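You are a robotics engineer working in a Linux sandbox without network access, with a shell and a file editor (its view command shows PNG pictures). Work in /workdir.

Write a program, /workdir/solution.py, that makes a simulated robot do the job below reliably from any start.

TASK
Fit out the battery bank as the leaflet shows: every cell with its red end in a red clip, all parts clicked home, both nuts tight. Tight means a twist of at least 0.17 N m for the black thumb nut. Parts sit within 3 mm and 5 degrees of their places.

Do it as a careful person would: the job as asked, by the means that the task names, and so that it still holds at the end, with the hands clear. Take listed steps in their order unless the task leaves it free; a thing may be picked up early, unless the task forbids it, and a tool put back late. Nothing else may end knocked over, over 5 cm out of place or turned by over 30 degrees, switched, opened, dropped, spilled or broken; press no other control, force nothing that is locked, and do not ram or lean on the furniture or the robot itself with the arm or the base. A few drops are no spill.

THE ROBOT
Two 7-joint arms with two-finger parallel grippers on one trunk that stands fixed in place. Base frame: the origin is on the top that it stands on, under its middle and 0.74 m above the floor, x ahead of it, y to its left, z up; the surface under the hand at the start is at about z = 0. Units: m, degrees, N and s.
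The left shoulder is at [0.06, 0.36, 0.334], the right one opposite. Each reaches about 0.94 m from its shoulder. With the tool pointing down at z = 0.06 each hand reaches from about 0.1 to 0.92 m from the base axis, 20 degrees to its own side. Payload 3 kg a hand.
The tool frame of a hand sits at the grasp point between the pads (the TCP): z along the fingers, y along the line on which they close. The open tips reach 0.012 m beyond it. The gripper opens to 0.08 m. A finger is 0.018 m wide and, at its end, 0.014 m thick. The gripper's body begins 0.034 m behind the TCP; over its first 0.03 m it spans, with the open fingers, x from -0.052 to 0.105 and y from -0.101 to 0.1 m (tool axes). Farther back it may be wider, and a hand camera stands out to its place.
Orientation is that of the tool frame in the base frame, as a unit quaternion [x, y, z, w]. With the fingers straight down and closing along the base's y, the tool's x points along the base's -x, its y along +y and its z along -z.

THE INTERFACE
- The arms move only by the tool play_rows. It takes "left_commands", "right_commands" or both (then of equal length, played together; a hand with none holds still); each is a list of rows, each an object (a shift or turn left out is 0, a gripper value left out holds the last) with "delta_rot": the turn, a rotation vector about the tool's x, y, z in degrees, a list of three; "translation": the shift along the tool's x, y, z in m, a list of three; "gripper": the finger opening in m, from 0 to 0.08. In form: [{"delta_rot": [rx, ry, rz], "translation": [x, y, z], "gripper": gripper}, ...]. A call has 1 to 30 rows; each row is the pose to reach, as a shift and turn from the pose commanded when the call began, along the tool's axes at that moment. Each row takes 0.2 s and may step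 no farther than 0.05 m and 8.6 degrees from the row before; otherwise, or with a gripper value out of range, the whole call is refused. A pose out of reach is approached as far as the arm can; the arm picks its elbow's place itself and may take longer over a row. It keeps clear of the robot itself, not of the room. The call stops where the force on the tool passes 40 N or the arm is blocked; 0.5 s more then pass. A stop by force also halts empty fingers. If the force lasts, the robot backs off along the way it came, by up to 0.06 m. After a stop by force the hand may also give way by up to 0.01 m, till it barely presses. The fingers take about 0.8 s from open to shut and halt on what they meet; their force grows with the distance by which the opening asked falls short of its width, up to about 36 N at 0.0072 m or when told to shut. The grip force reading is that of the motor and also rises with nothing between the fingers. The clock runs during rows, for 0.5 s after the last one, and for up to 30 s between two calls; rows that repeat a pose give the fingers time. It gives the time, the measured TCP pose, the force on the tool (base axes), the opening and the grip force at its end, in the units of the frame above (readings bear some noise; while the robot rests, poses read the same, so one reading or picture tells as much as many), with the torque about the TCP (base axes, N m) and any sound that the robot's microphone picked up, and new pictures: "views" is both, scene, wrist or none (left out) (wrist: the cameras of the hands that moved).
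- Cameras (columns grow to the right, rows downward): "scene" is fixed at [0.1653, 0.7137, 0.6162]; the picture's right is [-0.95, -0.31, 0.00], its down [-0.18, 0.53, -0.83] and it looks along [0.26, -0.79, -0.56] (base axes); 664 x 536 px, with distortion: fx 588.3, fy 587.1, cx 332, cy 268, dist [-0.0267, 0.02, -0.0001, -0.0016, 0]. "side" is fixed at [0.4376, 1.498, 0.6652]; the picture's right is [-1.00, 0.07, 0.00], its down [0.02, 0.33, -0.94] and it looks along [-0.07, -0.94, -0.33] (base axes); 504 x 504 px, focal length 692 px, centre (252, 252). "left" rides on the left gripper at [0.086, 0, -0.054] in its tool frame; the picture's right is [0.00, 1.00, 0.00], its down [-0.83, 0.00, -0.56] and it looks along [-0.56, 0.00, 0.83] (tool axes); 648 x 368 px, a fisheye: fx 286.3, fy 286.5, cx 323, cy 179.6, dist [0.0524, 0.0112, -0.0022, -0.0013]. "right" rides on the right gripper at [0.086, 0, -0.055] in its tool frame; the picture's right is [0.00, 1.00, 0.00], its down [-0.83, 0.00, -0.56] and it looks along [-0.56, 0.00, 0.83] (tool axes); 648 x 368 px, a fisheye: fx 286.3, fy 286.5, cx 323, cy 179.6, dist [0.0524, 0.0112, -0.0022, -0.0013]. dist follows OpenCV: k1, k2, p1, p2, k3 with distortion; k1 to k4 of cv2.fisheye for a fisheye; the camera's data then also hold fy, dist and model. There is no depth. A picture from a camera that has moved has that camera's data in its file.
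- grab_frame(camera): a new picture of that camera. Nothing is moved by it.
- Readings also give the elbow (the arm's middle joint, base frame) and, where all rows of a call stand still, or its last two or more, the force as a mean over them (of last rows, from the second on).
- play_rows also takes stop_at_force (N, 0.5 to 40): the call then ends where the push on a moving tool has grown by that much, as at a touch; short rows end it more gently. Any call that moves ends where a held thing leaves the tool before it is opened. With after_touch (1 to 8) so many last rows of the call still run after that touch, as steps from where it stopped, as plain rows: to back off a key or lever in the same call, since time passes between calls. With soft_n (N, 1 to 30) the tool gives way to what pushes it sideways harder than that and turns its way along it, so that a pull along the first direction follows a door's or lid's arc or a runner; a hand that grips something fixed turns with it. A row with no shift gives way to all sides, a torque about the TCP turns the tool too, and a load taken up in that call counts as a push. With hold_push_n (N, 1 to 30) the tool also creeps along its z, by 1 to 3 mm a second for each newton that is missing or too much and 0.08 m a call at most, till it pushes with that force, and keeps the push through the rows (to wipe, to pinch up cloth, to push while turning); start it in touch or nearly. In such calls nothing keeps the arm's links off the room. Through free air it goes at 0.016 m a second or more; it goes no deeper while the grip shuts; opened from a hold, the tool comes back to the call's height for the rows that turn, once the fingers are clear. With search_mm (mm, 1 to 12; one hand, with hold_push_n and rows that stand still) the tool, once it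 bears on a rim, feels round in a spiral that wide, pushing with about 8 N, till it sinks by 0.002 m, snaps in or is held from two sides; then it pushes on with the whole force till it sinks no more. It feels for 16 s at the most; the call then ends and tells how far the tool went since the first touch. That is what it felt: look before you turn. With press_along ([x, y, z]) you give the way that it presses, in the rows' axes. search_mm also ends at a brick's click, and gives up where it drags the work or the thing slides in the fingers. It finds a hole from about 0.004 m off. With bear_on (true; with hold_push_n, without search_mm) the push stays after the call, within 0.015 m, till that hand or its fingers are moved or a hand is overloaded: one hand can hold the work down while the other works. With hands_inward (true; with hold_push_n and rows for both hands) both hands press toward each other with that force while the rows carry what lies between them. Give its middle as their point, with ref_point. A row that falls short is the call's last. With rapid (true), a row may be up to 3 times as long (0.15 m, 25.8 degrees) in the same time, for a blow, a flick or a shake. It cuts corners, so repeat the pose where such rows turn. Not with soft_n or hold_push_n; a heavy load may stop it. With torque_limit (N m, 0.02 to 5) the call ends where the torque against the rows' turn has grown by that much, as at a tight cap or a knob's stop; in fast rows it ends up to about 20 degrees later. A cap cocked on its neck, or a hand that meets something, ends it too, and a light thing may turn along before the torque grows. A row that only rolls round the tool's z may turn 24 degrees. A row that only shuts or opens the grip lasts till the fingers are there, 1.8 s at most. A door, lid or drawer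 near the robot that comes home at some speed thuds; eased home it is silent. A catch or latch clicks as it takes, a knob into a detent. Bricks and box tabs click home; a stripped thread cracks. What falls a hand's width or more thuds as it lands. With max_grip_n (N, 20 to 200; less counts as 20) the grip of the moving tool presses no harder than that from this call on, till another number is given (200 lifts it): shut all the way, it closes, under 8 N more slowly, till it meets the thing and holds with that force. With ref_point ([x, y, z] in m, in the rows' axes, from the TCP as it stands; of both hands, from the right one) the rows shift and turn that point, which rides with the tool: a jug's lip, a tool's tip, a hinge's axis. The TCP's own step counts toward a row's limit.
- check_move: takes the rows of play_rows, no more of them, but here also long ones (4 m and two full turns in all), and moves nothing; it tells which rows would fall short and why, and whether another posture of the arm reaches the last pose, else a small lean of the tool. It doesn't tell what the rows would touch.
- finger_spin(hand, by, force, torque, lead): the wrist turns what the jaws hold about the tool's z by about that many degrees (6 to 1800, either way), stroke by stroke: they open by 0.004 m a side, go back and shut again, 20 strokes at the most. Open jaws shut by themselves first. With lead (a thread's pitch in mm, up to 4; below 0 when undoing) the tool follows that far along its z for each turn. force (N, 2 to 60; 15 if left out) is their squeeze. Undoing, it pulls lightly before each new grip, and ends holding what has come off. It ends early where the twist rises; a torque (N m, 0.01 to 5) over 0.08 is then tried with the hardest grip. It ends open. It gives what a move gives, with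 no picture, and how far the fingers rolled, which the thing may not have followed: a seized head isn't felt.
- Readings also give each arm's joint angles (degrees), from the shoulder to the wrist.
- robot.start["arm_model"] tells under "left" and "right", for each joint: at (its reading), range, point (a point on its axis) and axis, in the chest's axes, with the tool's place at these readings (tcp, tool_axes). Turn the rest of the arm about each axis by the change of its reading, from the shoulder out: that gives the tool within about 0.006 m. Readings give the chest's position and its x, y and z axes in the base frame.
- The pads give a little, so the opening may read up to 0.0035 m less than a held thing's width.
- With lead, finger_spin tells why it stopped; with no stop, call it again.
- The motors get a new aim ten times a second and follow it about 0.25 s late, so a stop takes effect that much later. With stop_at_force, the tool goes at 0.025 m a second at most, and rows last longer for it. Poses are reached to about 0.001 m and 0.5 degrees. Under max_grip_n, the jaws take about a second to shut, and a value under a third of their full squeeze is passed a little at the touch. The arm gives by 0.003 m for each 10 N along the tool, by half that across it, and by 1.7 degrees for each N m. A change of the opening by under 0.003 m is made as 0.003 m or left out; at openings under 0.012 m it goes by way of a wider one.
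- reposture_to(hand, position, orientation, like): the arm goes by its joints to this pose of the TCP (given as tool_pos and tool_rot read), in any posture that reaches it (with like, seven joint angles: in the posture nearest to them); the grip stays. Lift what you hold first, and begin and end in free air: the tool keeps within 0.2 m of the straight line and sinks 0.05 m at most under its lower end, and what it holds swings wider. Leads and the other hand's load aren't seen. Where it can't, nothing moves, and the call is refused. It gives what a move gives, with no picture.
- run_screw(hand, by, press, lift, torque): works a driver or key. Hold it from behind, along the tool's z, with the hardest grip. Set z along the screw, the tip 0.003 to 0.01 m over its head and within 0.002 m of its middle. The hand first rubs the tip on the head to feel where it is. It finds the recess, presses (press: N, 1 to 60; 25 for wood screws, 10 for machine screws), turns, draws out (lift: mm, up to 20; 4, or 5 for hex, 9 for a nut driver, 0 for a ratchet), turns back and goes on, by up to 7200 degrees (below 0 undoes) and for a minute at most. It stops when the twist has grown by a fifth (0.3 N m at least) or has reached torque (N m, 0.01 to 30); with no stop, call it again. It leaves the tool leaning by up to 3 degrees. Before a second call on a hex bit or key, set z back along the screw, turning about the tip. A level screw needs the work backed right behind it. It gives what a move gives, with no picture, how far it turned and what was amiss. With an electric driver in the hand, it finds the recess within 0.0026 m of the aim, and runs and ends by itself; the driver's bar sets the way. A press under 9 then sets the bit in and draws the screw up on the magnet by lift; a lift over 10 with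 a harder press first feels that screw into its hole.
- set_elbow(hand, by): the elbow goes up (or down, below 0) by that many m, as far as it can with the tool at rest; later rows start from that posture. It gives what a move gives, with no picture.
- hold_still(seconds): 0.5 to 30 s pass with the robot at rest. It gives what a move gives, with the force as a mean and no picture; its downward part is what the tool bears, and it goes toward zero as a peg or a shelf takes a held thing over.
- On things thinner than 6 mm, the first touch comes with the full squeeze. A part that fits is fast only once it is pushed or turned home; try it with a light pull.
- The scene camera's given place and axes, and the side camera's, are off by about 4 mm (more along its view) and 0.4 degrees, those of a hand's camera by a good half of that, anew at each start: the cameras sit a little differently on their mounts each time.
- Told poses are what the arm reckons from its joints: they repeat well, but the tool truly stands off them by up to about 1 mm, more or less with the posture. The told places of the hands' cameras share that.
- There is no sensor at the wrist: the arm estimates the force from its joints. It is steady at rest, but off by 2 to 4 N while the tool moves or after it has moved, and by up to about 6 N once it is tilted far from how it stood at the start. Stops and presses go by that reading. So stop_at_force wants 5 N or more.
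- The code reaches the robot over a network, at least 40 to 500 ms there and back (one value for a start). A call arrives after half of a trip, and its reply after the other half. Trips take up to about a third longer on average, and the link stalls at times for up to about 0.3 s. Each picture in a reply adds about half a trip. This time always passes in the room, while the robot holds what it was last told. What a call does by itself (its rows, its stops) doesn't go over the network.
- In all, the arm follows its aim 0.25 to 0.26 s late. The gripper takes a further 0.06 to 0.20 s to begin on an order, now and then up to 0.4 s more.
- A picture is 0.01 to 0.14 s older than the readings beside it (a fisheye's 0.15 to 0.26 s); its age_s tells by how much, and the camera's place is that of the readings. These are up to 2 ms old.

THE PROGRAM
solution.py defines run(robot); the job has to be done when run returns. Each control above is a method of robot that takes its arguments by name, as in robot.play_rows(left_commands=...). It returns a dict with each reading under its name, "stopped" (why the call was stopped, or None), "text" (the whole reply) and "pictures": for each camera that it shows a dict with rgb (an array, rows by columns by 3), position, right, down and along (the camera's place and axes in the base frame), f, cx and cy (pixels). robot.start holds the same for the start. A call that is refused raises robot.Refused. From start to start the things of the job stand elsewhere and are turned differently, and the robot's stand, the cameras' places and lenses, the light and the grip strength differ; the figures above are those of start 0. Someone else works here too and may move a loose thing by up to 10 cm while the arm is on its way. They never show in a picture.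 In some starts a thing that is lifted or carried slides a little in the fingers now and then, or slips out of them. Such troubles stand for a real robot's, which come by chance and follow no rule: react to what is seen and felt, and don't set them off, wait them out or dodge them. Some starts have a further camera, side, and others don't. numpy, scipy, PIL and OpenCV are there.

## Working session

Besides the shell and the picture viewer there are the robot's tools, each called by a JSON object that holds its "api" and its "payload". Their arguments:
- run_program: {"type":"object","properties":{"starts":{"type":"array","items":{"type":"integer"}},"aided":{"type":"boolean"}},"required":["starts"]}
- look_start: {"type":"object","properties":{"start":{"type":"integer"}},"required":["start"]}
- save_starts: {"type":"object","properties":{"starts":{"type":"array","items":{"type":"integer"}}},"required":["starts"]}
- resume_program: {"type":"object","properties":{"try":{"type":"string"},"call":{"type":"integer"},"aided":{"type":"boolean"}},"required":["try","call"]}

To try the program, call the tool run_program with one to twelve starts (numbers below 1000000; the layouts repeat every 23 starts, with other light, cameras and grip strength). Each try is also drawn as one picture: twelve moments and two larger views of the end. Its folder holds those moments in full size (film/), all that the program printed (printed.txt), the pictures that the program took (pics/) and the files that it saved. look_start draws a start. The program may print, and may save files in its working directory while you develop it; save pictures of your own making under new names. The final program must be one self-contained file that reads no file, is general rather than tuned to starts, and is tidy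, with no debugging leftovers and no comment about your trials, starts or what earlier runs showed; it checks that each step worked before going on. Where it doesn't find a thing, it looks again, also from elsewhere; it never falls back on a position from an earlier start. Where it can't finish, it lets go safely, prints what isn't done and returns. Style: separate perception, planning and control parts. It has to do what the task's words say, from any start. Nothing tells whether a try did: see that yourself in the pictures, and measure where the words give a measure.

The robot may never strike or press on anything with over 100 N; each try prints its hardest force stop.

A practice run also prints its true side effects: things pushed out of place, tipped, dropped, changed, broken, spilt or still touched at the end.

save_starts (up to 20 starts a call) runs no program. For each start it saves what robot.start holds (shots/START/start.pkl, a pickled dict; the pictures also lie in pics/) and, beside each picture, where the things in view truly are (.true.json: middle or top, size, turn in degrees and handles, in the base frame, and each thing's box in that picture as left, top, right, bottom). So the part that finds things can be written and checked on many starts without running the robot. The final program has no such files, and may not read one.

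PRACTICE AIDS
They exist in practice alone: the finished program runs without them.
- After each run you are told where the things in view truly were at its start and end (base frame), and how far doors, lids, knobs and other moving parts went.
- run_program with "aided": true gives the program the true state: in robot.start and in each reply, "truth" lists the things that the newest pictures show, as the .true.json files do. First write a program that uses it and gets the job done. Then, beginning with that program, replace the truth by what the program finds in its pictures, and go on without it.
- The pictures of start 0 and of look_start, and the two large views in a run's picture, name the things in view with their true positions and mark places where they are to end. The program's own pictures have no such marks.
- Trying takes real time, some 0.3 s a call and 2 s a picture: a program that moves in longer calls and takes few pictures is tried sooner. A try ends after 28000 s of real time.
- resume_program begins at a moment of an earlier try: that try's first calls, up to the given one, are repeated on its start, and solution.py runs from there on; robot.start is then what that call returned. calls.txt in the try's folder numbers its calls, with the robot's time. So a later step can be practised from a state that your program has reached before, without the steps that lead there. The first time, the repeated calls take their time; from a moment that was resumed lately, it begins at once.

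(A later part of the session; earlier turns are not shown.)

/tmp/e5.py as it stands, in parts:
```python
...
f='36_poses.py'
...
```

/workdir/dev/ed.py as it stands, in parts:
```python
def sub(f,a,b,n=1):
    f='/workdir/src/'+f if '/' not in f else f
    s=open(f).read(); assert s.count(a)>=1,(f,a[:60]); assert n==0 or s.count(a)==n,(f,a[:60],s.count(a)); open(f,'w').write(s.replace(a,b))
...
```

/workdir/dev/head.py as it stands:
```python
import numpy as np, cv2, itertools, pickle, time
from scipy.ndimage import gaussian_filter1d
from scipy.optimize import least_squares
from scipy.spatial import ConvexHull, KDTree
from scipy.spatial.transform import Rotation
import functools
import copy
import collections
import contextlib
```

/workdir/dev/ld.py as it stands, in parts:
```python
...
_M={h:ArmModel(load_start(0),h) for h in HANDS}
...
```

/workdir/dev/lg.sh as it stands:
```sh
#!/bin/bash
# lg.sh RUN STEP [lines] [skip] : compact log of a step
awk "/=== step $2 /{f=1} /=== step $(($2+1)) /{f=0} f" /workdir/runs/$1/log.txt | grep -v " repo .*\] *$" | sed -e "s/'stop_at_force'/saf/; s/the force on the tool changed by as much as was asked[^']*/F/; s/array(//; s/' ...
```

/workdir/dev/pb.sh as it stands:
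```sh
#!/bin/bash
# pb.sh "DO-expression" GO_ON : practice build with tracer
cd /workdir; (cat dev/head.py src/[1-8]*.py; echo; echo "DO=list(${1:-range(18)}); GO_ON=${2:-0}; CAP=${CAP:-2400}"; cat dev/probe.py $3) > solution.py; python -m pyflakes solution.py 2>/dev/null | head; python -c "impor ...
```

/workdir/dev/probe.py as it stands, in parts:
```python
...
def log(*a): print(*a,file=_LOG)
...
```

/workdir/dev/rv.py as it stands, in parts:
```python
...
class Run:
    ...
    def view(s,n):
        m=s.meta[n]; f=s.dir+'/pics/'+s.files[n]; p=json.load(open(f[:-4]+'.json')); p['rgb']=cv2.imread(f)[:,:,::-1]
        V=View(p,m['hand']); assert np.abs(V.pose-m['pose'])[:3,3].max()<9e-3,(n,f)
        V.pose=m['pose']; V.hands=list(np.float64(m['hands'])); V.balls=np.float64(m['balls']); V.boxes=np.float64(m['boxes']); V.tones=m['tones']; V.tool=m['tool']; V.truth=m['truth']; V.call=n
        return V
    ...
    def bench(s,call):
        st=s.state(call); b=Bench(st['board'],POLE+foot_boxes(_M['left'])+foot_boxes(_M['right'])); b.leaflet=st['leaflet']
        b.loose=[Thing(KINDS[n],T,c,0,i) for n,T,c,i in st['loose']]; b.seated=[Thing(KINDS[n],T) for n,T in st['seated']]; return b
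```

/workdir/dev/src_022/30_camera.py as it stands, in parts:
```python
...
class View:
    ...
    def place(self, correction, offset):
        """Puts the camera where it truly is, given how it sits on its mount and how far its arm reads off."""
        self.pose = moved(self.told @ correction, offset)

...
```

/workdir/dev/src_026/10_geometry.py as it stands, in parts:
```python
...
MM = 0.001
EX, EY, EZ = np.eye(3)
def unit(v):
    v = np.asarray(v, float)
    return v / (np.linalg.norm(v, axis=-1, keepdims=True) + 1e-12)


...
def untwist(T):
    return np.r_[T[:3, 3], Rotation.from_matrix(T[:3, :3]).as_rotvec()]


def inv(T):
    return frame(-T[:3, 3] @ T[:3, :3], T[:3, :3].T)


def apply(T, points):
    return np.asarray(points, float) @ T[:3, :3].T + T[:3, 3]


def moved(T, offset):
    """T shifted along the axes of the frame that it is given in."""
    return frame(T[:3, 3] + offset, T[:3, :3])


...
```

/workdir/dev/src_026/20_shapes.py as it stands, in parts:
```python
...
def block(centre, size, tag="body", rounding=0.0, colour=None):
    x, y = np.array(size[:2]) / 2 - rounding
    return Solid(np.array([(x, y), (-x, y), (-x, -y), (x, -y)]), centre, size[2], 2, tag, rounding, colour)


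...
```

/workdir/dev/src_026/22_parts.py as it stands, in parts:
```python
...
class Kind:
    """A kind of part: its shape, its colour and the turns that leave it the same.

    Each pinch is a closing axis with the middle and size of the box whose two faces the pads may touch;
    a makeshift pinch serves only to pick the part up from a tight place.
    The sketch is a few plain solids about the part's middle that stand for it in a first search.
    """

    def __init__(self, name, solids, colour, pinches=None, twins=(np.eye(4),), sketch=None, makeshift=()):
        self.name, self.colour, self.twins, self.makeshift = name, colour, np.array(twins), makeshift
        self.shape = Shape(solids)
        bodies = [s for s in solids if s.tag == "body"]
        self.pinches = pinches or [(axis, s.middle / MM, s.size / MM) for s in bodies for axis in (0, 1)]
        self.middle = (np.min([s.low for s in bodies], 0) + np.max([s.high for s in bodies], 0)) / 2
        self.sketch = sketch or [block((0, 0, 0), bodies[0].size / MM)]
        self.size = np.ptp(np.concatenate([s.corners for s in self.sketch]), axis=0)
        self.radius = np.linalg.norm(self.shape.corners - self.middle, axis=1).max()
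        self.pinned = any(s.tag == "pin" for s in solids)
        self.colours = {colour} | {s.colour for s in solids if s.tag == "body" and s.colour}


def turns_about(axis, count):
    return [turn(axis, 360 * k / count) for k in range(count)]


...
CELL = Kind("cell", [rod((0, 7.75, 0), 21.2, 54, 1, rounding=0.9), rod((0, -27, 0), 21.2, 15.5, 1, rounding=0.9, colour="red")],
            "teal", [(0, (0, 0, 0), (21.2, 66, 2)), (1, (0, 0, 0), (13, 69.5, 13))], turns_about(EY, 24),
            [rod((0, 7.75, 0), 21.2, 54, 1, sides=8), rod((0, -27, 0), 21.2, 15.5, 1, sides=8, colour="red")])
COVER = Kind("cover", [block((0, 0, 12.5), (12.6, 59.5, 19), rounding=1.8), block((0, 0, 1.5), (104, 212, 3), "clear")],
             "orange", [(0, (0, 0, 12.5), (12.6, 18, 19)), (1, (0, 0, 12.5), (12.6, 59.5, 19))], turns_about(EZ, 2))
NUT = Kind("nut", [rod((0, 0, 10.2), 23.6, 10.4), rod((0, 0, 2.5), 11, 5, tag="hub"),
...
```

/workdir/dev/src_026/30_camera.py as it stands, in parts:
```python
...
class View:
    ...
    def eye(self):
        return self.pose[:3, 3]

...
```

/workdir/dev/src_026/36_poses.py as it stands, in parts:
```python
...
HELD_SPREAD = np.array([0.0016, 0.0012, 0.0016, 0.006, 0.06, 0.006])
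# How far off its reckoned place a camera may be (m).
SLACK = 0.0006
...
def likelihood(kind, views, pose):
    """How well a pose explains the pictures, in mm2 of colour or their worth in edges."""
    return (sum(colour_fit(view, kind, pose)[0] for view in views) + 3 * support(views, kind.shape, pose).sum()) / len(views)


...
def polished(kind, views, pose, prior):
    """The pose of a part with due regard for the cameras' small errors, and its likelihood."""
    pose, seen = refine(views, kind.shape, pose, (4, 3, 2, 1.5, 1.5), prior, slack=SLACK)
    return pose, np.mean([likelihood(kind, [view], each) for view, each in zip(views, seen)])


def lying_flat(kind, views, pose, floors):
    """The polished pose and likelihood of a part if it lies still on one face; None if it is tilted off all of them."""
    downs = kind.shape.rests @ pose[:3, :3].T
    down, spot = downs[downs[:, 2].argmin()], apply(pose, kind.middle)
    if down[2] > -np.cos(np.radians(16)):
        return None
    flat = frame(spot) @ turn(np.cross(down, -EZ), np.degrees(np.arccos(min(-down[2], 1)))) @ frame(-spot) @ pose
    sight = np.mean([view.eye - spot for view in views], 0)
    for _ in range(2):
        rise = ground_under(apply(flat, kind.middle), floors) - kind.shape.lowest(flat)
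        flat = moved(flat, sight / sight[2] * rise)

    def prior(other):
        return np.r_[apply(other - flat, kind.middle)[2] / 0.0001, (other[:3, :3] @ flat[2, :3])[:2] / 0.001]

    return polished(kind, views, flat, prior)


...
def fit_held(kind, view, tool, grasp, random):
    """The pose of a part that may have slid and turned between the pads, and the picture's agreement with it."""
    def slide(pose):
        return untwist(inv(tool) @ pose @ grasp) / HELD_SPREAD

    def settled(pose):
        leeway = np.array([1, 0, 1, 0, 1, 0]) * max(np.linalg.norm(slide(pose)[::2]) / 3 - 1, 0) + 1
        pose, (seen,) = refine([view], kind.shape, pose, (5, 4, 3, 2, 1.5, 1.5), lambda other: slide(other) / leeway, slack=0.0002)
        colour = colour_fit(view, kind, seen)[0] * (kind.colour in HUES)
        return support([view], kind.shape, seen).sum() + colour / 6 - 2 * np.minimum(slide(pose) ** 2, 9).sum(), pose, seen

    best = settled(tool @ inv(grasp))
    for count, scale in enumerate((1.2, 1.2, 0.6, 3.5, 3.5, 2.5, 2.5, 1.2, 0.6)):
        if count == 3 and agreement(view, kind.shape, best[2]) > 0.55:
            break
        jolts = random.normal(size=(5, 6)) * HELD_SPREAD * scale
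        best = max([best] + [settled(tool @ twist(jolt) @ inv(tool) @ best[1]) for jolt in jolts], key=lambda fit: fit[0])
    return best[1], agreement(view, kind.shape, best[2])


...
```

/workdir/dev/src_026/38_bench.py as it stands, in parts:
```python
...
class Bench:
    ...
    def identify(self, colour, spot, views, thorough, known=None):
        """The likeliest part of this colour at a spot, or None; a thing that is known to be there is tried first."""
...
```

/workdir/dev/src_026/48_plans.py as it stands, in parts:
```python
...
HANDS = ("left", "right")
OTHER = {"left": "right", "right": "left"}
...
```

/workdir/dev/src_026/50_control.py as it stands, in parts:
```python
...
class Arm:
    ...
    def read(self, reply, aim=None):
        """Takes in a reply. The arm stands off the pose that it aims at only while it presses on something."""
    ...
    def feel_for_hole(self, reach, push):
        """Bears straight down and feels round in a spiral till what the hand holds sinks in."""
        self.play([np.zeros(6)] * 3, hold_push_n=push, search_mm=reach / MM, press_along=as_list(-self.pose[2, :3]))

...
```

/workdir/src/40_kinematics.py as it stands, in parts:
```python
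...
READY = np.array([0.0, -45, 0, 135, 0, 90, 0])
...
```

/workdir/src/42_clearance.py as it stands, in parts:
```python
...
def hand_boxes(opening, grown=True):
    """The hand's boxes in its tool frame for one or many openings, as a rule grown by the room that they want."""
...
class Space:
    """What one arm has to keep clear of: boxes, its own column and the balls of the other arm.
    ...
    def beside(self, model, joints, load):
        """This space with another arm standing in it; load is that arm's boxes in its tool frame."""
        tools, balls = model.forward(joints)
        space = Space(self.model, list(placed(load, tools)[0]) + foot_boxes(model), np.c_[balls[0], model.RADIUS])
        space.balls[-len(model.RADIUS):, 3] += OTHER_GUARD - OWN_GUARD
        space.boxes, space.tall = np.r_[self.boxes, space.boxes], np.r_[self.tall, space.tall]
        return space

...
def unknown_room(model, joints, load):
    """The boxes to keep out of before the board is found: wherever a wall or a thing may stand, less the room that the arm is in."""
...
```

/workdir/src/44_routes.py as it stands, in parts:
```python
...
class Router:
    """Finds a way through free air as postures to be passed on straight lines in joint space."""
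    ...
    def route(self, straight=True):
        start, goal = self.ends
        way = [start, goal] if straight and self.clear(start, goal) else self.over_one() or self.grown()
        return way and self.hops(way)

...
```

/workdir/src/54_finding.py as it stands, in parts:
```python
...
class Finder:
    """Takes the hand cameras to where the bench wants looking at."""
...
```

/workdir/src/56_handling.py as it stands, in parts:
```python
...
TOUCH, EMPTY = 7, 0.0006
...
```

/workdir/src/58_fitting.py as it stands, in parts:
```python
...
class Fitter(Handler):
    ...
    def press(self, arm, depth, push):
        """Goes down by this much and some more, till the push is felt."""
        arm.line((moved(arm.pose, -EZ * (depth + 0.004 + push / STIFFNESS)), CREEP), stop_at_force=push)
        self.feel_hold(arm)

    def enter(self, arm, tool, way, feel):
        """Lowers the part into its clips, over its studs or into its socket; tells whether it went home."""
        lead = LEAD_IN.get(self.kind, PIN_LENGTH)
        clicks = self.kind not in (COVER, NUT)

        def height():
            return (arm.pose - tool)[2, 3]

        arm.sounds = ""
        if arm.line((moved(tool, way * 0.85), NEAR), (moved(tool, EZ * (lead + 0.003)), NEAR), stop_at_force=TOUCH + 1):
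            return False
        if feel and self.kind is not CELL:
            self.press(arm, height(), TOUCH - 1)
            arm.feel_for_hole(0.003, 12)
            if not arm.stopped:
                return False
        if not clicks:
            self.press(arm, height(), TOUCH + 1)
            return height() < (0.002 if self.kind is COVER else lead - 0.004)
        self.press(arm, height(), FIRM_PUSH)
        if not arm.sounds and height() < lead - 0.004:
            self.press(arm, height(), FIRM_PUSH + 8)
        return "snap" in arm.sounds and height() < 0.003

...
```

```bash
cd /workdir/dev; ./lg.sh 026_start78 6 45; ./lg.sh 026_start56 6 45;  grep -h "socket" ../runs/026_start78/log.txt | tr '\n' ' '; echo;  grep -h "socket" ../runs/026_start56/log.txt | head -12 | tr '\n' ' '; echo; grep -h "socket" ../runs/026_start48/log.txt | tr '\n' ' '; grep -h "confirm cell" ../runs/026_start[57]*/log.txt | cut -c1-120
```

```text
=== step 6 cover call 223 t 470
inspect cover [142.5 -41.5 13.1] -> cover [141.7 -41.1 12.5] cr 1.34 lead 619 flat 1 err [-0.2 0.2 -0. ] tilt 0/0 1.6s view 225
plan cover 382 [(r, 60, 76, 0), (r, 60, 70, 0)] 0.5s
 #226 476 play r {grip: 75.5} p [146.4 -24.5 96.1] f [-1.9 1.6 -0.5] w 75.8 
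last look cover view 228 [-0.1 0.3 0.5] q 0.89 err [-0.3 0.5 0.5] tilt 0/0
 #229 481 play r {saf: 8, n: 6, d: [0.2, 0.3, 49.7])} p [141.3 -41.2 21. ] f [-0.3 0.3 0.6] w 75.8 
 #230 483 play r {grip: 0.0} p [141.2 -41.3 21. ] f [-1.6 -0.4 2.7] w 59.6 
 #231 485 play r {n: 7, d: [-0.3, -0. , -50. ])} p [140.8 -40.6 70.7] f [-0.2 0.4 -1.6] w 59.6 
plan cover 1 [(r, 60, None, False), (r, 60, 70, 0)] 0.1s
held cover view 237 [-1.7 1.2 1.4 0. -3.4 -0.1] q 0.65 err [2.7 0.6 -0.9] tilt 3/0 0.6s
 #238 496 play r {saf: 8, n: 3, d: [0.9, -1.2, 17. ])} p [-1.3 -1.4 91.5] f [-1.8 0.7 -0.6] w 59.6 
 #239 498 play r {saf: 8, n: 16, d: [-1.6, -0.1, 28.3])} p [-1.1 -1.5 87.2] f [-0.1 1.9 -0.3] w 59.6 {stopped: F}
 #240 499 play r {n: 4, d: [1.9, 0.4, -22.8])} p [-1.8 -0.2 110.4] f [-0.5 1. -3.7] w 59.6 
held cover view 241 [0.6 -0.3 0.1 -0. -2.5 -0. ] q 0.66 err [3.1 1.1 -0.6] tilt 2/4 0.6s
plan cover 1 [(r, 60, None, False), (r, 60, 70, 6)] 0.1s
held cover view 243 [-1.9 -1.9 0.5 0. 5.5 0. ] q 0.70 err [4. -1. -1.7] tilt 5/6 0.5s
plan cover 1 [(r, 60, None, False), (r, 60, 70, 0)] 0.0s
held cover view 245 [-0.2 0.9 0.6 -0. -2.3 -0. ] q 0.68 err [3.4 0.1 -2.4] tilt 2/1 0.5s
 #246 505 play r {saf: 8, n: 3, d: [-0.4, -0.7, 18.4])} p [-2.9 0.4 91.9] f [-0.9 0.8 -0.4] w 59.6 
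 #247 506 play r {saf: 8, n: 16, d: [-1. , 0. , 27.6])} p [-3.1 0.9 87.4] f [-0.6 0.5 -0.9] w 59.6 {stopped: F}
 #248 508 play r {n: 4, d: [1.1, -0.9, -23.7])} p [-3.3 -0.1 110.8] f [0.5 0.2 -3.1] w 59.6 
held cover view 249 [-0.1 -1.1 -0.1 -0. 0.6 0. ] q 0.64 err [4.2 -0.9 -2.4] tilt 1/3 0.4s
 #250 510 play r {saf: 8, n: 3, d: [-0.8, 1.2, 18.7])} p [-2.9 0.9 92.5] f [-0.6 0.6 -1.3] w 59.6 
 #251 512 play r {saf: 6, n: 16, d: [-1. , 0. , 27.5])} p [-2.5 0.6 87.3] f [0.6 1.5 -0.8] w 59.6 {stopped: F}
 #252 518 play r {hold_push_n: 12, search_mm: 3.0, n: 3, d: [0., 0., 0.])} p [-0.2 0.3 69.3] f [-0.5 0.7 1.2] w 59.6 {stopped: it sank and bears again, or is held from tw
 #253 519 play r {saf: 8, n: 3, d: [-0.1, 0. , 5. ])} p [-0.3 0.1 69.3] f [0.6 0.9 -0.8] w 59.6 {stopped: F}
 #254 520 play r {grip: 69.5} p [-0.2 0.1 69.2] f [0.2 0.7 -0.9] w 69.6 
 #255 522 play r {n: 6, d: [0.9, -0.1, -40. ])} p [-0.6 -0.1 109.1] f [0.5 0.3 -1.3] w 69.6 
confirm cover view 256 True [0.4 0.2 0.1 -0.1 -3.8 -0.3] q 0.46 err [1.2 0.4 0. ] tilt 0/0
=== step 6 cover call 195 t 483
inspect cover [151.4 -31.2 14.4] -> cover [150.1 -31.1 12.4] cr 1.20 lead 823 flat 1 err [-1.1 -0.1 0. ] tilt 0/0 2.2s view 198
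plan cover 406 [(r, 60, 76, 15), (r, 60, 70, 15)] 1.4s
 #201 499 play r {grip: 75.5} p [74.1 37.5 491.4] f [-0.7 0.1 0.8] w 75.6 
last look cover view 203 [1.3 -0.3 0.3] q 0.93 err [0.2 -0.4 0.3] tilt 0/0
 #204 505 play r {saf: 8, n: 6, d: [-14.5, 0.1, 47. ])} p [154.3 -30.6 21.5] f [0.8 0.7 0.8] w 75.6 
 #205 507 play r {grip: 0.0} p [154.4 -30.8 21.8] f [0.5 -0.6 1.1] w 59.8 
 #206 509 play r {n: 7, d: [12.7, 0. , -48.4])} p [153.4 -30.7 71.6] f [0.4 0. -0.6] w 59.8 
plan cover 1 [(r, 60, None, False), (r, 60, 70, 15)] 0.0s
 #208 REFUSED reposture_to right it found no way there; nothing moved [20. -8. -23. 166. 158. -7. 19.]
held cover view 211 [0.9 -0.1 -0.6 -0. -3.7 -0.1] q 0.88 err [-1.2 0.1 0.8] tilt 4/0 0.6s
 #212 519 play r {saf: 8, n: 3, d: [-5.7, -0.3, 19.1])} p [-4.1 0.1 89.8] f [-0.5 1.1 -0.9] w 59.8 
 #213 521 play r {saf: 8, n: 16, d: [-9.1, 0.2, 26.7])} p [-4.5 0.2 84.6] f [-2.3 -1.6 -0.7] w 59.8 {stopped: F}
 #214 522 play r {n: 4, d: [8.4, 0. , -22.3])} p [-3.1 0.2 109. ] f [0.8 -1.2 -1.3] w 59.8 
held cover view 215 [-0. 0. -0.2 0. 2.4 -0. ] q 0.91 err [-1.3 -0.5 1. ] tilt 2/4 0.4s
 #216 525 play r {saf: 8, n: 3, d: [-6.8, 0.2, 18.6])} p [-3.2 0.1 88.6] f [1.2 0.4 -1.1] w 59.8 
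 #217 526 play r {saf: 6, n: 15, d: [-7.5, -0.1, 25.4])} p [-2.7 -1. 87.2] f [-2.6 -1.1 5.9] w 59.8 {stopped: F}
 #218 532 play r {hold_push_n: 12, search_mm: 3.0, n: 3, d: [0., 0., 0.])} p [-4.1 -1.4 69.3] f [0.3 3.1 -1.8] w 59.8 {stopped: it sank and bears again, or is held from t
 #219 533 play r {saf: 8, n: 5, d: [-2.2, 0.1, 7.6])} p [-4.1 -1. 68.8] f [0.5 -3.5 16.3] w 59.8 {stopped: F}
 #220 535 play r {grip: 69.5} p [-4.6 -1.4 68.8] f [0.1 -0.9 0.3] w 69.5 
 #221 537 play r {n: 6, d: [11.4, -0.4, -38.3])} p [-4.7 -1.6 108.7] f [1.5 -0.2 0.1] w 69.5 
confirm cover view 222 True [-1.1 -0.7 0.7 -0.2 -1.5 -0.3] q 0.81 err [-0.1 0.3 0.1] tilt 0/0
socket [ 0.5 -0.1  0. ] socket [-0.7 -1.2 -0. ] socket [ 0.3 -0.   0. ] socket [ 0.5 -0.1  0. ] socket [-0.7 -0.8  0. ] socket [ 0.2 -0.8 -0. ] socket [-0. -0.  0.] socket [ 0.1 -0.2 -0. ] socket [ 0.7 -0.4  0. ] 
socket [ 0.3 -0.9 -0. ] socket [-0.2 -1.3  0. ] socket [ 0.4 -1.4  0. ] socket [ 0.6 -0.8  0. ] socket [-0.4 -0.7  0. ] socket [-0.3 -0.5  0. ] socket [-0.7 -0.9  0. ] socket [-0.3 -0.7  0. ] socket [-0.4 -0.6  0. ] socket [-1.  -0.2  0. ] socket [-0.8 -0.2  0. ] socket [-1.2 -0.3  0. ] 
socket [-0.5  0.2 -0. ] socket [ 0.6 -1.1  0. ] socket [ 0.2 -0.6  0. ] socket [ 0.3 -0.2  0. ] socket [-0.5 -0.7  0. ] socket [-0.1  0.7  0. ] socket [-0.3 -0.3  0. ] socket [-0.1 -0.2  0. ] socket [-0.2 -0.1 -0. ] confirm cell view 69 True [-0.  -0.1  0.4 -1.3  0.2  0.5] q 0.68 err [-0.2  0.4  1.1] tilt 0/7
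confirm cell view 98 True [ 0.4  0.6  0.   0.6  0.1 -0.4] q 0.90 err [-1.2  0.3  0.1] tilt 0/5
confirm cell view 115 True [-0.   0.2  0.2 -0.3 -0.1 -0.1] q 0.89 err [-0.2  0.2  0.1] tilt 0/4
confirm cell view 132 True [ 0.3 -0.1 -0.3 -0.6 -0.   0.3] q 0.87 err [-0.   0.4  0.1] tilt 0/3
confirm cell view 171 True [ 0.9 -0.6  0.7 -0.2 -0.   0.3] q 0.86 err [-0.   0.3  0.1] tilt 0/172
confirm cell view 195 True [-0.4  0.2  0.4  0.2  0.  -0.1] q 0.80 err [-0.   0.2  0.1] tilt 0/16
confirm cell view 63 True [ 0.   1.   0.7  1.2 -0.2 -0.5] q 0.81 err [0.2 0.4 0. ] tilt 0/72
confirm cell view 85 True [0.2 1.3 1.  1.2 0.1 0.1] q 0.92 err [0.2 0.4 0. ] tilt 0/3
confirm cell view 116 True [-0.1  1.2  0.6  1.5 -0.7  0.6] q 0.86 err [0.2 0.4 0. ] tilt 0/120
confirm cell view 159 True [-0.5 -0.1 -0.1 -0.1 -0.3  0.1] q 0.74 err [0.2 0.4 0. ] tilt 0/174
confirm cell view 205 True [ 0.4 -0.7  0.2 -1.3 -0.1  0.6] q 0.82 err [0.2 0.4 0. ] tilt 0/119
confirm cell view 223 True [-0.2 -1.2  0.4 -1.6  0.2  0. ] q 0.73 err [0.2 0.4 0. ] tilt 0/4
```

```bash
cd /workdir/dev; export OMP_NUM_THREADS=1 OPENBLAS_NUM_THREADS=1; python - <<'EOF'
from ed import *
sub('22_parts.py','''[block((0, 0, 12.5), (12.6, 59.5, 19), rounding=1.8), block((0, 0, 1.5), (104, 212, 3), "clear")],
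             "orange", [(0, (0, 0, 12.5), (12.6, 18, 19)), (1, (0, 0, 12.5), (12.6, 59.5, 19))]''','''[block((0, 0, 12.5), (14, 60, 19), rounding=3), block((0, 0, 1.5), (104, 212, 3), "clear")],
             "orange", [(0, (0, 0, 12.5), (14, 18, 19)), (1, (0, 0, 12.5), (14, 60, 19))]''')
sub('36_poses.py','''    return polished(kind, views, flat, prior)
''','''    slid = flat
    for axis in unit([axis * [1, 1, 0] for axis in flat[:3, :3].T if abs(axis[2]) < 0.75]):
        slid = max((moved(slid, axis * way * MM) for way in range(-8, 9, 2)), key=lambda other: likelihood(kind, views, other))
    return max((polished(kind, views, start, prior) for start in (flat, slid)), key=lambda fit: fit[1])
''')
sub('36_poses.py','''    def slide(pose):
        return untwist(inv(tool) @ pose @ grasp) / HELD_SPREAD
''','''    spread = COVER_SPREAD if kind is COVER else HELD_SPREAD

    def slide(pose):
        return untwist(inv(tool) @ pose @ grasp) / spread
''')
sub('36_poses.py','size=(5, 6)) * HELD_SPREAD * scale','size=(5, 6)) * spread * scale')
sub('36_poses.py','''# How far off its reckoned place a camera''','''# The cover's handle shows little of its height and tilt, and the studs level the cover anyway.
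COVER_SPREAD = HELD_SPREAD * [1, 1, 0.3, 1, 0.05, 1]
# How far off its reckoned place a camera''')
sub('58_fitting.py','''        if feel and self.kind is not CELL:
            self.press(arm, height(), TOUCH - 1)
            arm.feel_for_hole(0.003, 12)
            if not arm.stopped:
                return False
        if not clicks:
            self.press(arm, height(), TOUCH + 1)
            return height() < (0.002 if self.kind is COVER else lead - 0.004)
''','''        if self.kind is COVER or (feel and self.kind is not CELL):
            self.press(arm, height(), TOUCH - 1)
            if height() > 0.003:
                arm.feel_for_hole(0.003, 12)
                if not arm.stopped:
                    return False
        if not clicks:
            self.press(arm, height(), TOUCH + 1)
            return height() < (0.005 if self.kind is COVER else lead - 0.004)
''')
EOF
cat > cv5.py <<'EOF'
from rv import *
np.set_printoptions(precision=1,suppress=True,linewidth=200)
for d in [f[:-8] for f in sorted(glob.glob('/workdir/runs/026_start*/rec.pkl'))]:
    R=Run(d.split('/')[-1])
    for r in R.rec:
        if r[0]=='identify' and r[4] and r[4][0]=='cover':
            vs=[R.view(c) for c in r[3]]; b=R.bench(r[3][0]); t=[t for t in vs[-1].truth if t['name']=='cell cover'][0]
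            for seed in range(3):
                b.random=np.random.default_rng(seed); t0=time.time(); th=b.identify('orange',r[2],vs,True); print(d[-2:],r[3],(apply(th.pose,(0,0,.011))-t['centre'])*1000,th.flat,'%.2f %.1fs'%(th.credence,time.time()-t0))
    rs=[r for r in R.rec if r[0]=='held' and r[1]=='cover'][:1]
    for r in rs:
        V=R.view(r[2]); t=[t for t in V.truth if t['name']=='cell cover'][0]
        for seed in range(2):
            P,q=fit_held(COVER,V,r[3],r[4],np.random.default_rng(seed)); print(' held',untwist(inv(r[3])@P@r[4])*[1e3,1e3,1e3,57,57,57],'%.2f'%q,(apply(P,(0,0,.011))-t['centre'])*1000)
EOF
python cv5.py; cat /tmp/feas3.txt
```

```text
48 [220] [ 0.4 -0.9 -0. ] True 1.33 1.2s
48 [220] [ 0.4 -0.9 -0. ] True 1.33 0.7s
48 [220] [ 0.4 -0.9 -0. ] True 1.33 0.6s
 held [ 5.8  0.   0.8 -0.   0.  -0.5] 0.73 [ 0.3 -0.8  0.1]
 held [ 5.8  0.   0.8 -0.   0.1 -0.4] 0.72 [ 0.3 -0.8  0. ]
56 [198] [-1.1 -0.2  0. ] True 1.21 0.8s
56 [198] [-1.1 -0.2  0. ] True 1.21 0.6s
56 [198] [-1.1 -0.2  0. ] True 1.09 0.6s
 held [-0.  -0.2 -0.4  0.  -0.1 -0.1] 0.92 [-1.3  0.2  0.6]
 held [-0.  -0.2 -0.4  0.  -0.1 -0.1] 0.92 [-1.3  0.2  0.6]
78 [225] [-0.6  0.2  0. ] True 1.34 0.7s
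78 [225] [-0.6  0.2  0. ] True 1.34 0.6s
78 [225] [-0.6  0.2  0. ] True 1.34 0.5s
 held [-1.2  0.9  0.5  0.   0.  -0. ] 0.66 [ 1.7  0.3 -0. ]
 held [-1.5  1.   0.6  0.   0.  -0. ] 0.66 [ 1.9  0.4 -0.2]
0 
1 isl:<147 r0:100 rl37/0>[11]
2 yef:<305 r8:28 rlr0/30>[7] grf:<348 r0:92 rlr30/0>[9]
3 nun:NONE grf:<115 r41o:211 rl14/0>[15]
4 cec:<372 r45:20 lr45/0>[13] yef:<131 r6o:108 lrl0/0>[22] blf:<511 stage[ 229 -426] rlr0/15>[13]
5 grf:<305 l4o:36 rl29/14>[9]
6 
```

```bash
cd /workdir/dev; export OMP_NUM_THREADS=1 OPENBLAS_NUM_THREADS=1; python - <<'EOF'
from ed import *
sub('22_parts.py','''"orange", [(0, (0, 0, 12.5), (14, 18, 19)), (1, (0, 0, 12.5), (14, 60, 19))], turns_about(EZ, 2))''','''"orange", [(0, (0, 0, 12.5), (14, 18, 19))], turns_about(EZ, 2), makeshift=[(1, (0, 0, 12.5), (14, 60, 19))])''')
sub('22_parts.py','a makeshift pinch serves only to pick the part up from a tight place.','a makeshift pinch is for when the others will not do.')
EOF
cat > /tmp/t.py <<'EOF'
import sys; sys.path.insert(0,'/workdir/dev')
from ld import *
from ld import _M
np.set_printoptions(precision=0,suppress=True,linewidth=200)
rnd=np.random.default_rng(0)
starts=[{h:np.array(load_start(i)[h+'_joint angles']) for h in HANDS} for i in range(23)]
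import re
print(open('/workdir/runs/026_start27/log.txt').read()[:700])
starts.append(dict(left=READY,right=np.array([-88,10,0,118,0,57,0.])))
bad=0
for i,J in enumerate(starts):
    out=[]
    for h,goal in (('right',np.r_[READY[:6],0]),('left',Finder.LOOKOUT),('right',Finder.LOOKOUT),('right',READY),('left',Finder.LOOKOUT+25*np.eye(7)[0]),('left',READY),('right',Finder.LOOKOUT-12*np.eye(7)[0])):
        o=OTHER[h]; load=hand_boxes(0.08); sp=Space(_M[h],unknown_room(_M[h],J[h],load)).beside(_M[o],J[o],load)
        for k,room in enumerate((0.018,0.018,0.011,0.011,0.006,0.006,0.003)):
            hops=Router(sp,load,J[h],goal,room,rnd).route(k!=1)
            if hops: break
        out.append('%d/%s'%(k,hops and len(hops))); J=dict(J); J[h]=goal if hops else J[h]
    if any(o!='0/1' for o in out): print(i,starts[i]['right'],out)
EOF
python /tmp/t.py
```

```text
  #1 2 repo l  p [366.8 360.5 491.2] f [ 0.4  1.9 -0.5] w 80.0 [ -1 -45   0 135   0  90  40] 
  #2 4 repo r  p [  57.8 -683.1  274.4] f [ 0.3 -0.1 -1. ] w 80.0 [-91 -33   4 158  -5  61 -79] 
  #3 6 repo r  p [ 195.8 -755.3  293.1] f [-0.8  4.8 -1.1] w 80.0 [-81 -21  14 147 -12  52 -60] {'stopped': 'the force on the tool passed its limit at 79 N (the readings are from ', 'stopped (right hand)': 'the force on the tool passed its limit at 79 N (the readings are from after the stop); the commanded pose is now the measured one'}
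  #4 8 repo r  p [ 412.8 -651.9  298.7] f [-1.4 -0.9 -0.4] w 80.0 [-37 -14  -2 140  -1  52 -72] 
  #5 10 repo r  p [ 367.1 -359.9  491.6] f [-0.6  0.4 -0.4] w 80.0 [  1 -
4 [-10. -39.   0. 155.   0.  64. -10.] ['0/1', '0/2', '0/1', '0/1', '0/1', '0/1', '0/1']
8 [-88. -22.  -1. 143.  -0.  59. -88.] ['0/2', '0/1', '0/1', '0/1', '0/1', '0/1', '0/1']
9 [-88. -24.  -1. 138.  -0.  66. -88.] ['0/3', '0/1', '0/1', '0/1', '0/1', '0/1', '0/1']
10 [-89. -17.   0. 147.   0.  50. -89.] ['0/2', '0/1', '0/1', '0/1', '0/1', '0/1', '0/1']
12 [  2. -53. -25. 164. -22.  67.  -5.] ['0/2', '0/1', '0/1', '0/1', '0/1', '0/1', '0/1']
16 [-11. -28.   0. 146.  -0.  62. -11.] ['0/1', '0/2', '0/1', '0/1', '0/1', '0/1', '0/1']
17 [-88. -24.  -1. 138.  -0.  66. -88.] ['0/2', '0/1', '0/1', '0/1', '0/1', '0/1', '0/1']
21 [-20. -22.   0. 144.   0.  58. -20.] ['0/1', '0/2', '0/1', '0/1', '0/1', '0/1', '0/1']
22 [-13. -47.  -3. 158.  -2.  70. -14.] ['0/1', '0/2', '0/1', '0/1', '0/1', '0/1', '0/1']
23 [-88.  10.   0. 118.   0.  57.   0.] ['0/2', '0/1', '0/1', '0/1', '0/1', '0/1', '0/1']
```

```bash
cd /workdir; rm -rf dev/src_027; cp -r src dev/src_027; CAP=3400 dev/pb.sh "range(18)" 1; cat /tmp/feas3.txt | tail -n +8
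```

```text
(no output)
```

{"api": "run_program", "payload": {"starts": [27,40,79,36], "aided": true}}

```text
start 27: the program ran to its end; ended at 2978 s after 1091 calls; force stops 3, the hardest at 40 N; side effects: none; picture: runs/027_start27/film.png
truly, at the start (base frame, m): cell cover middle [0.497, -0.268, 0.011], turned -87.0 degrees; yellow fuse middle [0.192, -0.355, 0.005], turned 101.0 degrees; green fuse middle [0.266, -0.703, 0.005], turned 137.0 degrees; orange fuse middle [0.511, -0.623, 0.005], turned 20.0 degrees; blue fuse middle [0.55, -0.508, 0.005], turned -122.0 degrees; black relay middle [0.171, -0.452, 0.014], turned -21.0 degrees; purple relay middle [0.135, -0.596, 0.014], turned -154.0 degrees; volt meter middle [0.446, -0.465, 0.013], turned -136.0 degrees; charging module middle [0.379, -0.726, 0.015], turned 174.0 degrees; isolator link middle [0.205, -0.694, 0.008], turned 71.0 degrees; battery cell middle [0.108, 0.009, 0.011], turned 31.0 degrees; battery cell middle [0.3, -0.055, 0.018], turned 90.0 degrees; battery cell middle [0.34, -0.055, 0.018], turned -90.0 degrees; battery cell middle [0.378, -0.055, 0.018], turned -90.0 degrees; battery cell middle [0.399, -0.113, 0.01], turned -176.0 degrees; battery cell middle [0.532, -0.029, 0.011], turned 97.0 degrees
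truly, at the end (base frame, m): cell cover middle [0.343, -0.247, 0.059], turned -90.0 degrees; yellow fuse middle [0.257, -0.168, 0.032], turned -90.0 degrees; green fuse middle [0.258, -0.198, 0.032], turned -90.0 degrees; orange fuse middle [0.257, -0.228, 0.032], turned 90.0 degrees; blue fuse middle [0.257, -0.258, 0.032], turned 90.0 degrees; black relay middle [0.375, -0.386, 0.034], turned -89.0 degrees; purple relay middle [0.375, -0.435, 0.034], turned -90.0 degrees; volt meter middle [0.317, -0.41, 0.03], turned -90.0 degrees; charging module middle [0.257, -0.408, 0.035], turned -90.0 degrees; isolator link middle [0.257, -0.312, 0.036], turned -90.0 degrees; battery cell middle [0.155, 0.049, 0.01], turned 31.0 degrees; battery cell middle [0.343, -0.208, 0.029], turned -90.0 degrees; battery cell middle [0.379, -0.288, 0.029], turned -90.0 degrees; battery cell middle [0.307, -0.208, 0.029], turned -90.0 degrees; battery cell middle [0.307, -0.288, 0.029], turned -90.0 degrees; battery cell middle [0.343, -0.288, 0.029], turned -90.0 degrees
Trying again: no way was found to bring the cell to its place.
Trying again: the cell has slipped out of the left hand.
Trying again: the right arm was stopped on its way.
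Trying again: no way was found to bring the cell to its place.
Trying again: no way was found to bring the cell to its place.
Trying again: no way was found to bring the cell to its place.
Trying again: no way was found to bring the cell to its place.
Trying again: no way was found to bring the cell to its place.
Trying again: no way was found to bring the cell to its place.
Trying again: no way was found to bring the cell to its place.
Trying again: no way was found to bring the cell to its place.
Trying again: no way was found to bring the cell to its place.
Trying again: no way was found to bring the cell to its place.
Trying again: no way was found to bring the cell to its place.
Trying again: no way was found to bring the cell to its place.
the cell could not be put in its place
Trying again: the purple relay has slipped out of the right hand.
Trying again: the right hand did not come to rest on the yellow fuse.
Trying again: the right hand did not come to rest on the yellow fuse.
Trying again: the right hand did not come to rest on the yellow fuse.
Trying again: the right hand did not come to rest on the yellow fuse.
Trying again: the right hand did not come to rest on the yellow fuse.
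Trying again: the right hand did not come to rest on the yellow fuse.
Trying again: the right hand did not come to rest on the yellow fuse.
Trying again: the orange fuse has slipped out of the right hand.
All parts are in their places and both nuts are tight.
0:87 1:52 2:308 3:35 4:35 5:FAIL 6:48 7:323 8:280 9:74 10:128 11:85 12:64 13:793 14:91 15:136 16:136 17:92 | t 2978 pics 227 cpu 584

start 40: the program ran to its end; ended at 1992 s after 812 calls; force stops 0; side effects: none; picture: runs/027_start40/film.png
truly, at the start (base frame, m): cell cover middle [0.49, -0.465, 0.011], turned -86.0 degrees; yellow fuse middle [0.488, -0.665, 0.005], turned -108.0 degrees; green fuse middle [0.155, -0.811, 0.005], turned -81.0 degrees; orange fuse middle [0.23, -0.898, 0.005], turned 163.0 degrees; blue fuse middle [0.166, -0.641, 0.005], turned -98.0 degrees; black relay middle [0.188, -0.703, 0.014], turned -41.0 degrees; purple relay middle [0.157, -0.474, 0.014], turned 159.0 degrees; volt meter middle [0.523, -0.785, 0.013], turned -141.0 degrees; charging module middle [0.419, -0.685, 0.018], turned -50.0 degrees; isolator link middle [0.383, -0.901, 0.008], turned -84.0 degrees; battery cell middle [0.179, -0.254, 0.011], turned -84.0 degrees; battery cell middle [0.3, -0.255, 0.018], turned 90.0 degrees; battery cell middle [0.34, -0.255, 0.018], turned -90.0 degrees; battery cell middle [0.378, -0.255, 0.018], turned -90.0 degrees; battery cell middle [0.416, -0.255, 0.019], turned 90.0 degrees; battery cell middle [0.573, -0.254, 0.011], turned 91.0 degrees
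truly, at the end (base frame, m): cell cover middle [0.343, -0.447, 0.059], turned -90.0 degrees; yellow fuse middle [0.257, -0.368, 0.032], turned 90.0 degrees; green fuse middle [0.257, -0.398, 0.032], turned -90.0 degrees; orange fuse middle [0.257, -0.428, 0.032], turned 90.0 degrees; blue fuse middle [0.257, -0.458, 0.032], turned 90.0 degrees; black relay middle [0.375, -0.586, 0.034], turned -90.0 degrees; purple relay middle [0.375, -0.635, 0.034], turned -90.0 degrees; volt meter middle [0.317, -0.61, 0.03], turned -90.0 degrees; charging module middle [0.257, -0.61, 0.032], turned -90.0 degrees; isolator link middle [0.257, -0.512, 0.036], turned -90.0 degrees; battery cell middle [0.307, -0.408, 0.029], turned -90.0 degrees; battery cell middle [0.343, -0.488, 0.029], turned -90.0 degrees; battery cell middle [0.379, -0.408, 0.029], turned -90.0 degrees; battery cell middle [0.307, -0.488, 0.029], turned -90.0 degrees; battery cell middle [0.379, -0.488, 0.029], turned -90.0 degrees; battery cell middle [0.343, -0.408, 0.029], turned -90.0 degrees
Trying again: the left arm has no way to where it is needed.
Trying again: the left arm has no way to where it is needed.
All parts are in their places and both nuts are tight.
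0:64 1:42 2:36 3:78 4:36 5:36 6:32 7:257 8:266 9:109 10:116 11:103 12:58 13:206 14:80 15:114 16:143 17:131 | t 1992 pics 152 cpu 231

start 79: the program ran to its end; ended at 2423 s after 946 calls; force stops 1, the hardest at 40 N; side effects: none; picture: runs/027_start79/film.png
truly, at the start (base frame, m): cell cover middle [0.444, -0.429, 0.011], turned -85.0 degrees; yellow fuse middle [0.123, -0.751, 0.005], turned 38.0 degrees; green fuse middle [0.085, -0.567, 0.005], turned -105.0 degrees; orange fuse middle [0.415, -0.864, 0.005], turned 27.0 degrees; blue fuse middle [0.143, -0.667, 0.005], turned 104.0 degrees; black relay middle [0.488, -0.816, 0.014], turned 156.0 degrees; purple relay middle [0.097, -0.495, 0.014], turned 115.0 degrees; volt meter middle [0.046, -0.77, 0.014], turned 67.0 degrees; charging module middle [0.435, -0.619, 0.013], turned -53.0 degrees; isolator link middle [0.273, -0.81, 0.008], turned 120.0 degrees; battery cell middle [0.139, -0.219, 0.011], turned 34.0 degrees; battery cell middle [0.25, -0.205, 0.018], turned 90.0 degrees; battery cell middle [0.29, -0.205, 0.018], turned -90.0 degrees; battery cell middle [0.328, -0.205, 0.018], turned -90.0 degrees; battery cell middle [0.366, -0.205, 0.018], turned 90.0 degrees; battery cell middle [0.443, -0.283, 0.011], turned 7.0 degrees
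truly, at the end (base frame, m): cell cover middle [0.293, -0.398, 0.059], turned 90.0 degrees; yellow fuse middle [0.208, -0.318, 0.032], turned 90.0 degrees; green fuse middle [0.207, -0.348, 0.032], turned 90.0 degrees; orange fuse middle [0.208, -0.378, 0.032], turned 90.0 degrees; blue fuse middle [0.208, -0.408, 0.032], turned -90.0 degrees; black relay middle [0.325, -0.535, 0.034], turned -90.0 degrees; purple relay middle [0.325, -0.585, 0.034], turned -89.0 degrees; volt meter middle [0.267, -0.56, 0.03], turned -90.0 degrees; charging module middle [0.207, -0.56, 0.031], turned -90.0 degrees; isolator link middle [0.207, -0.462, 0.036], turned 90.0 degrees; battery cell middle [0.329, -0.358, 0.029], turned -90.0 degrees; battery cell middle [0.257, -0.358, 0.029], turned -90.0 degrees; battery cell middle [0.293, -0.438, 0.029], turned -90.0 degrees; battery cell middle [0.329, -0.438, 0.029], turned -90.0 degrees; battery cell middle [0.293, -0.358, 0.029], turned -90.0 degrees; battery cell middle [0.257, -0.438, 0.029], turned -90.0 degrees
Trying again: the right arm has no way to where it is needed.
Trying again: the green fuse could not be brought to its place as it was held.
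All parts are in their places and both nuts are tight.
0:59 1:44 2:44 3:59 4:35 5:170 6:32 7:700 8:316 9:101 10:90 11:47 12:106 13:69 14:188 15:78 16:85 17:124 | t 2423 pics 148 cpu 242

start 36: the program ran to its end; ended at 1915 s after 751 calls; force stops 0; side effects: none; picture: runs/027_start36/film.png
truly, at the start (base frame, m): cell cover middle [0.493, -0.07, 0.011], turned -90.0 degrees; yellow fuse middle [0.294, -0.484, 0.005], turned 158.0 degrees; green fuse middle [0.423, -0.191, 0.005], turned -92.0 degrees; orange fuse middle [0.2, -0.438, 0.005], turned 25.0 degrees; blue fuse middle [0.552, -0.215, 0.005], turned -83.0 degrees; black relay middle [0.219, -0.504, 0.014], turned -96.0 degrees; purple relay middle [0.392, -0.502, 0.014], turned 29.0 degrees; volt meter middle [0.442, -0.249, 0.013], turned 98.0 degrees; charging module middle [0.187, -0.221, 0.013], turned 76.0 degrees; isolator link middle [0.553, -0.343, 0.008], turned -134.0 degrees; battery cell middle [0.164, 0.133, 0.011], turned 111.0 degrees; battery cell middle [0.3, 0.145, 0.018], turned 90.0 degrees; battery cell middle [0.34, 0.145, 0.018], turned -90.0 degrees; battery cell middle [0.378, 0.145, 0.018], turned -90.0 degrees; battery cell middle [0.471, 0.072, 0.011], turned 5.0 degrees; battery cell middle [0.582, 0.147, 0.011], turned 66.0 degrees
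truly, at the end (base frame, m): cell cover middle [0.343, -0.047, 0.059], turned -90.0 degrees; yellow fuse middle [0.257, 0.032, 0.032], turned -90.0 degrees; green fuse middle [0.257, 0.002, 0.032], turned -90.0 degrees; orange fuse middle [0.257, -0.028, 0.032], turned 90.0 degrees; blue fuse middle [0.257, -0.058, 0.032], turned 90.0 degrees; black relay middle [0.375, -0.186, 0.034], turned -90.0 degrees; purple relay middle [0.375, -0.235, 0.034], turned -90.0 degrees; volt meter middle [0.317, -0.21, 0.03], turned -90.0 degrees; charging module middle [0.257, -0.21, 0.031], turned -90.0 degrees; isolator link middle [0.257, -0.112, 0.036], turned -90.0 degrees; battery cell middle [0.307, -0.008, 0.029], turned -90.0 degrees; battery cell middle [0.379, -0.088, 0.029], turned -90.0 degrees; battery cell middle [0.379, -0.008, 0.029], turned -90.0 degrees; battery cell middle [0.343, -0.088, 0.029], turned -90.0 degrees; battery cell middle [0.307, -0.088, 0.028], turned -90.0 degrees; battery cell middle [0.343, -0.008, 0.029], turned -90.0 degrees
Trying again: the nut could not be brought to its place as it was held.
All parts are in their places and both nuts are tight.
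0:52 1:37 2:33 3:36 4:49 5:30 6:30 7:250 8:502 9:91 10:76 11:100 12:85 13:83 14:95 15:115 16:101 17:78 | t 1915 pics 148 cpu 205
```

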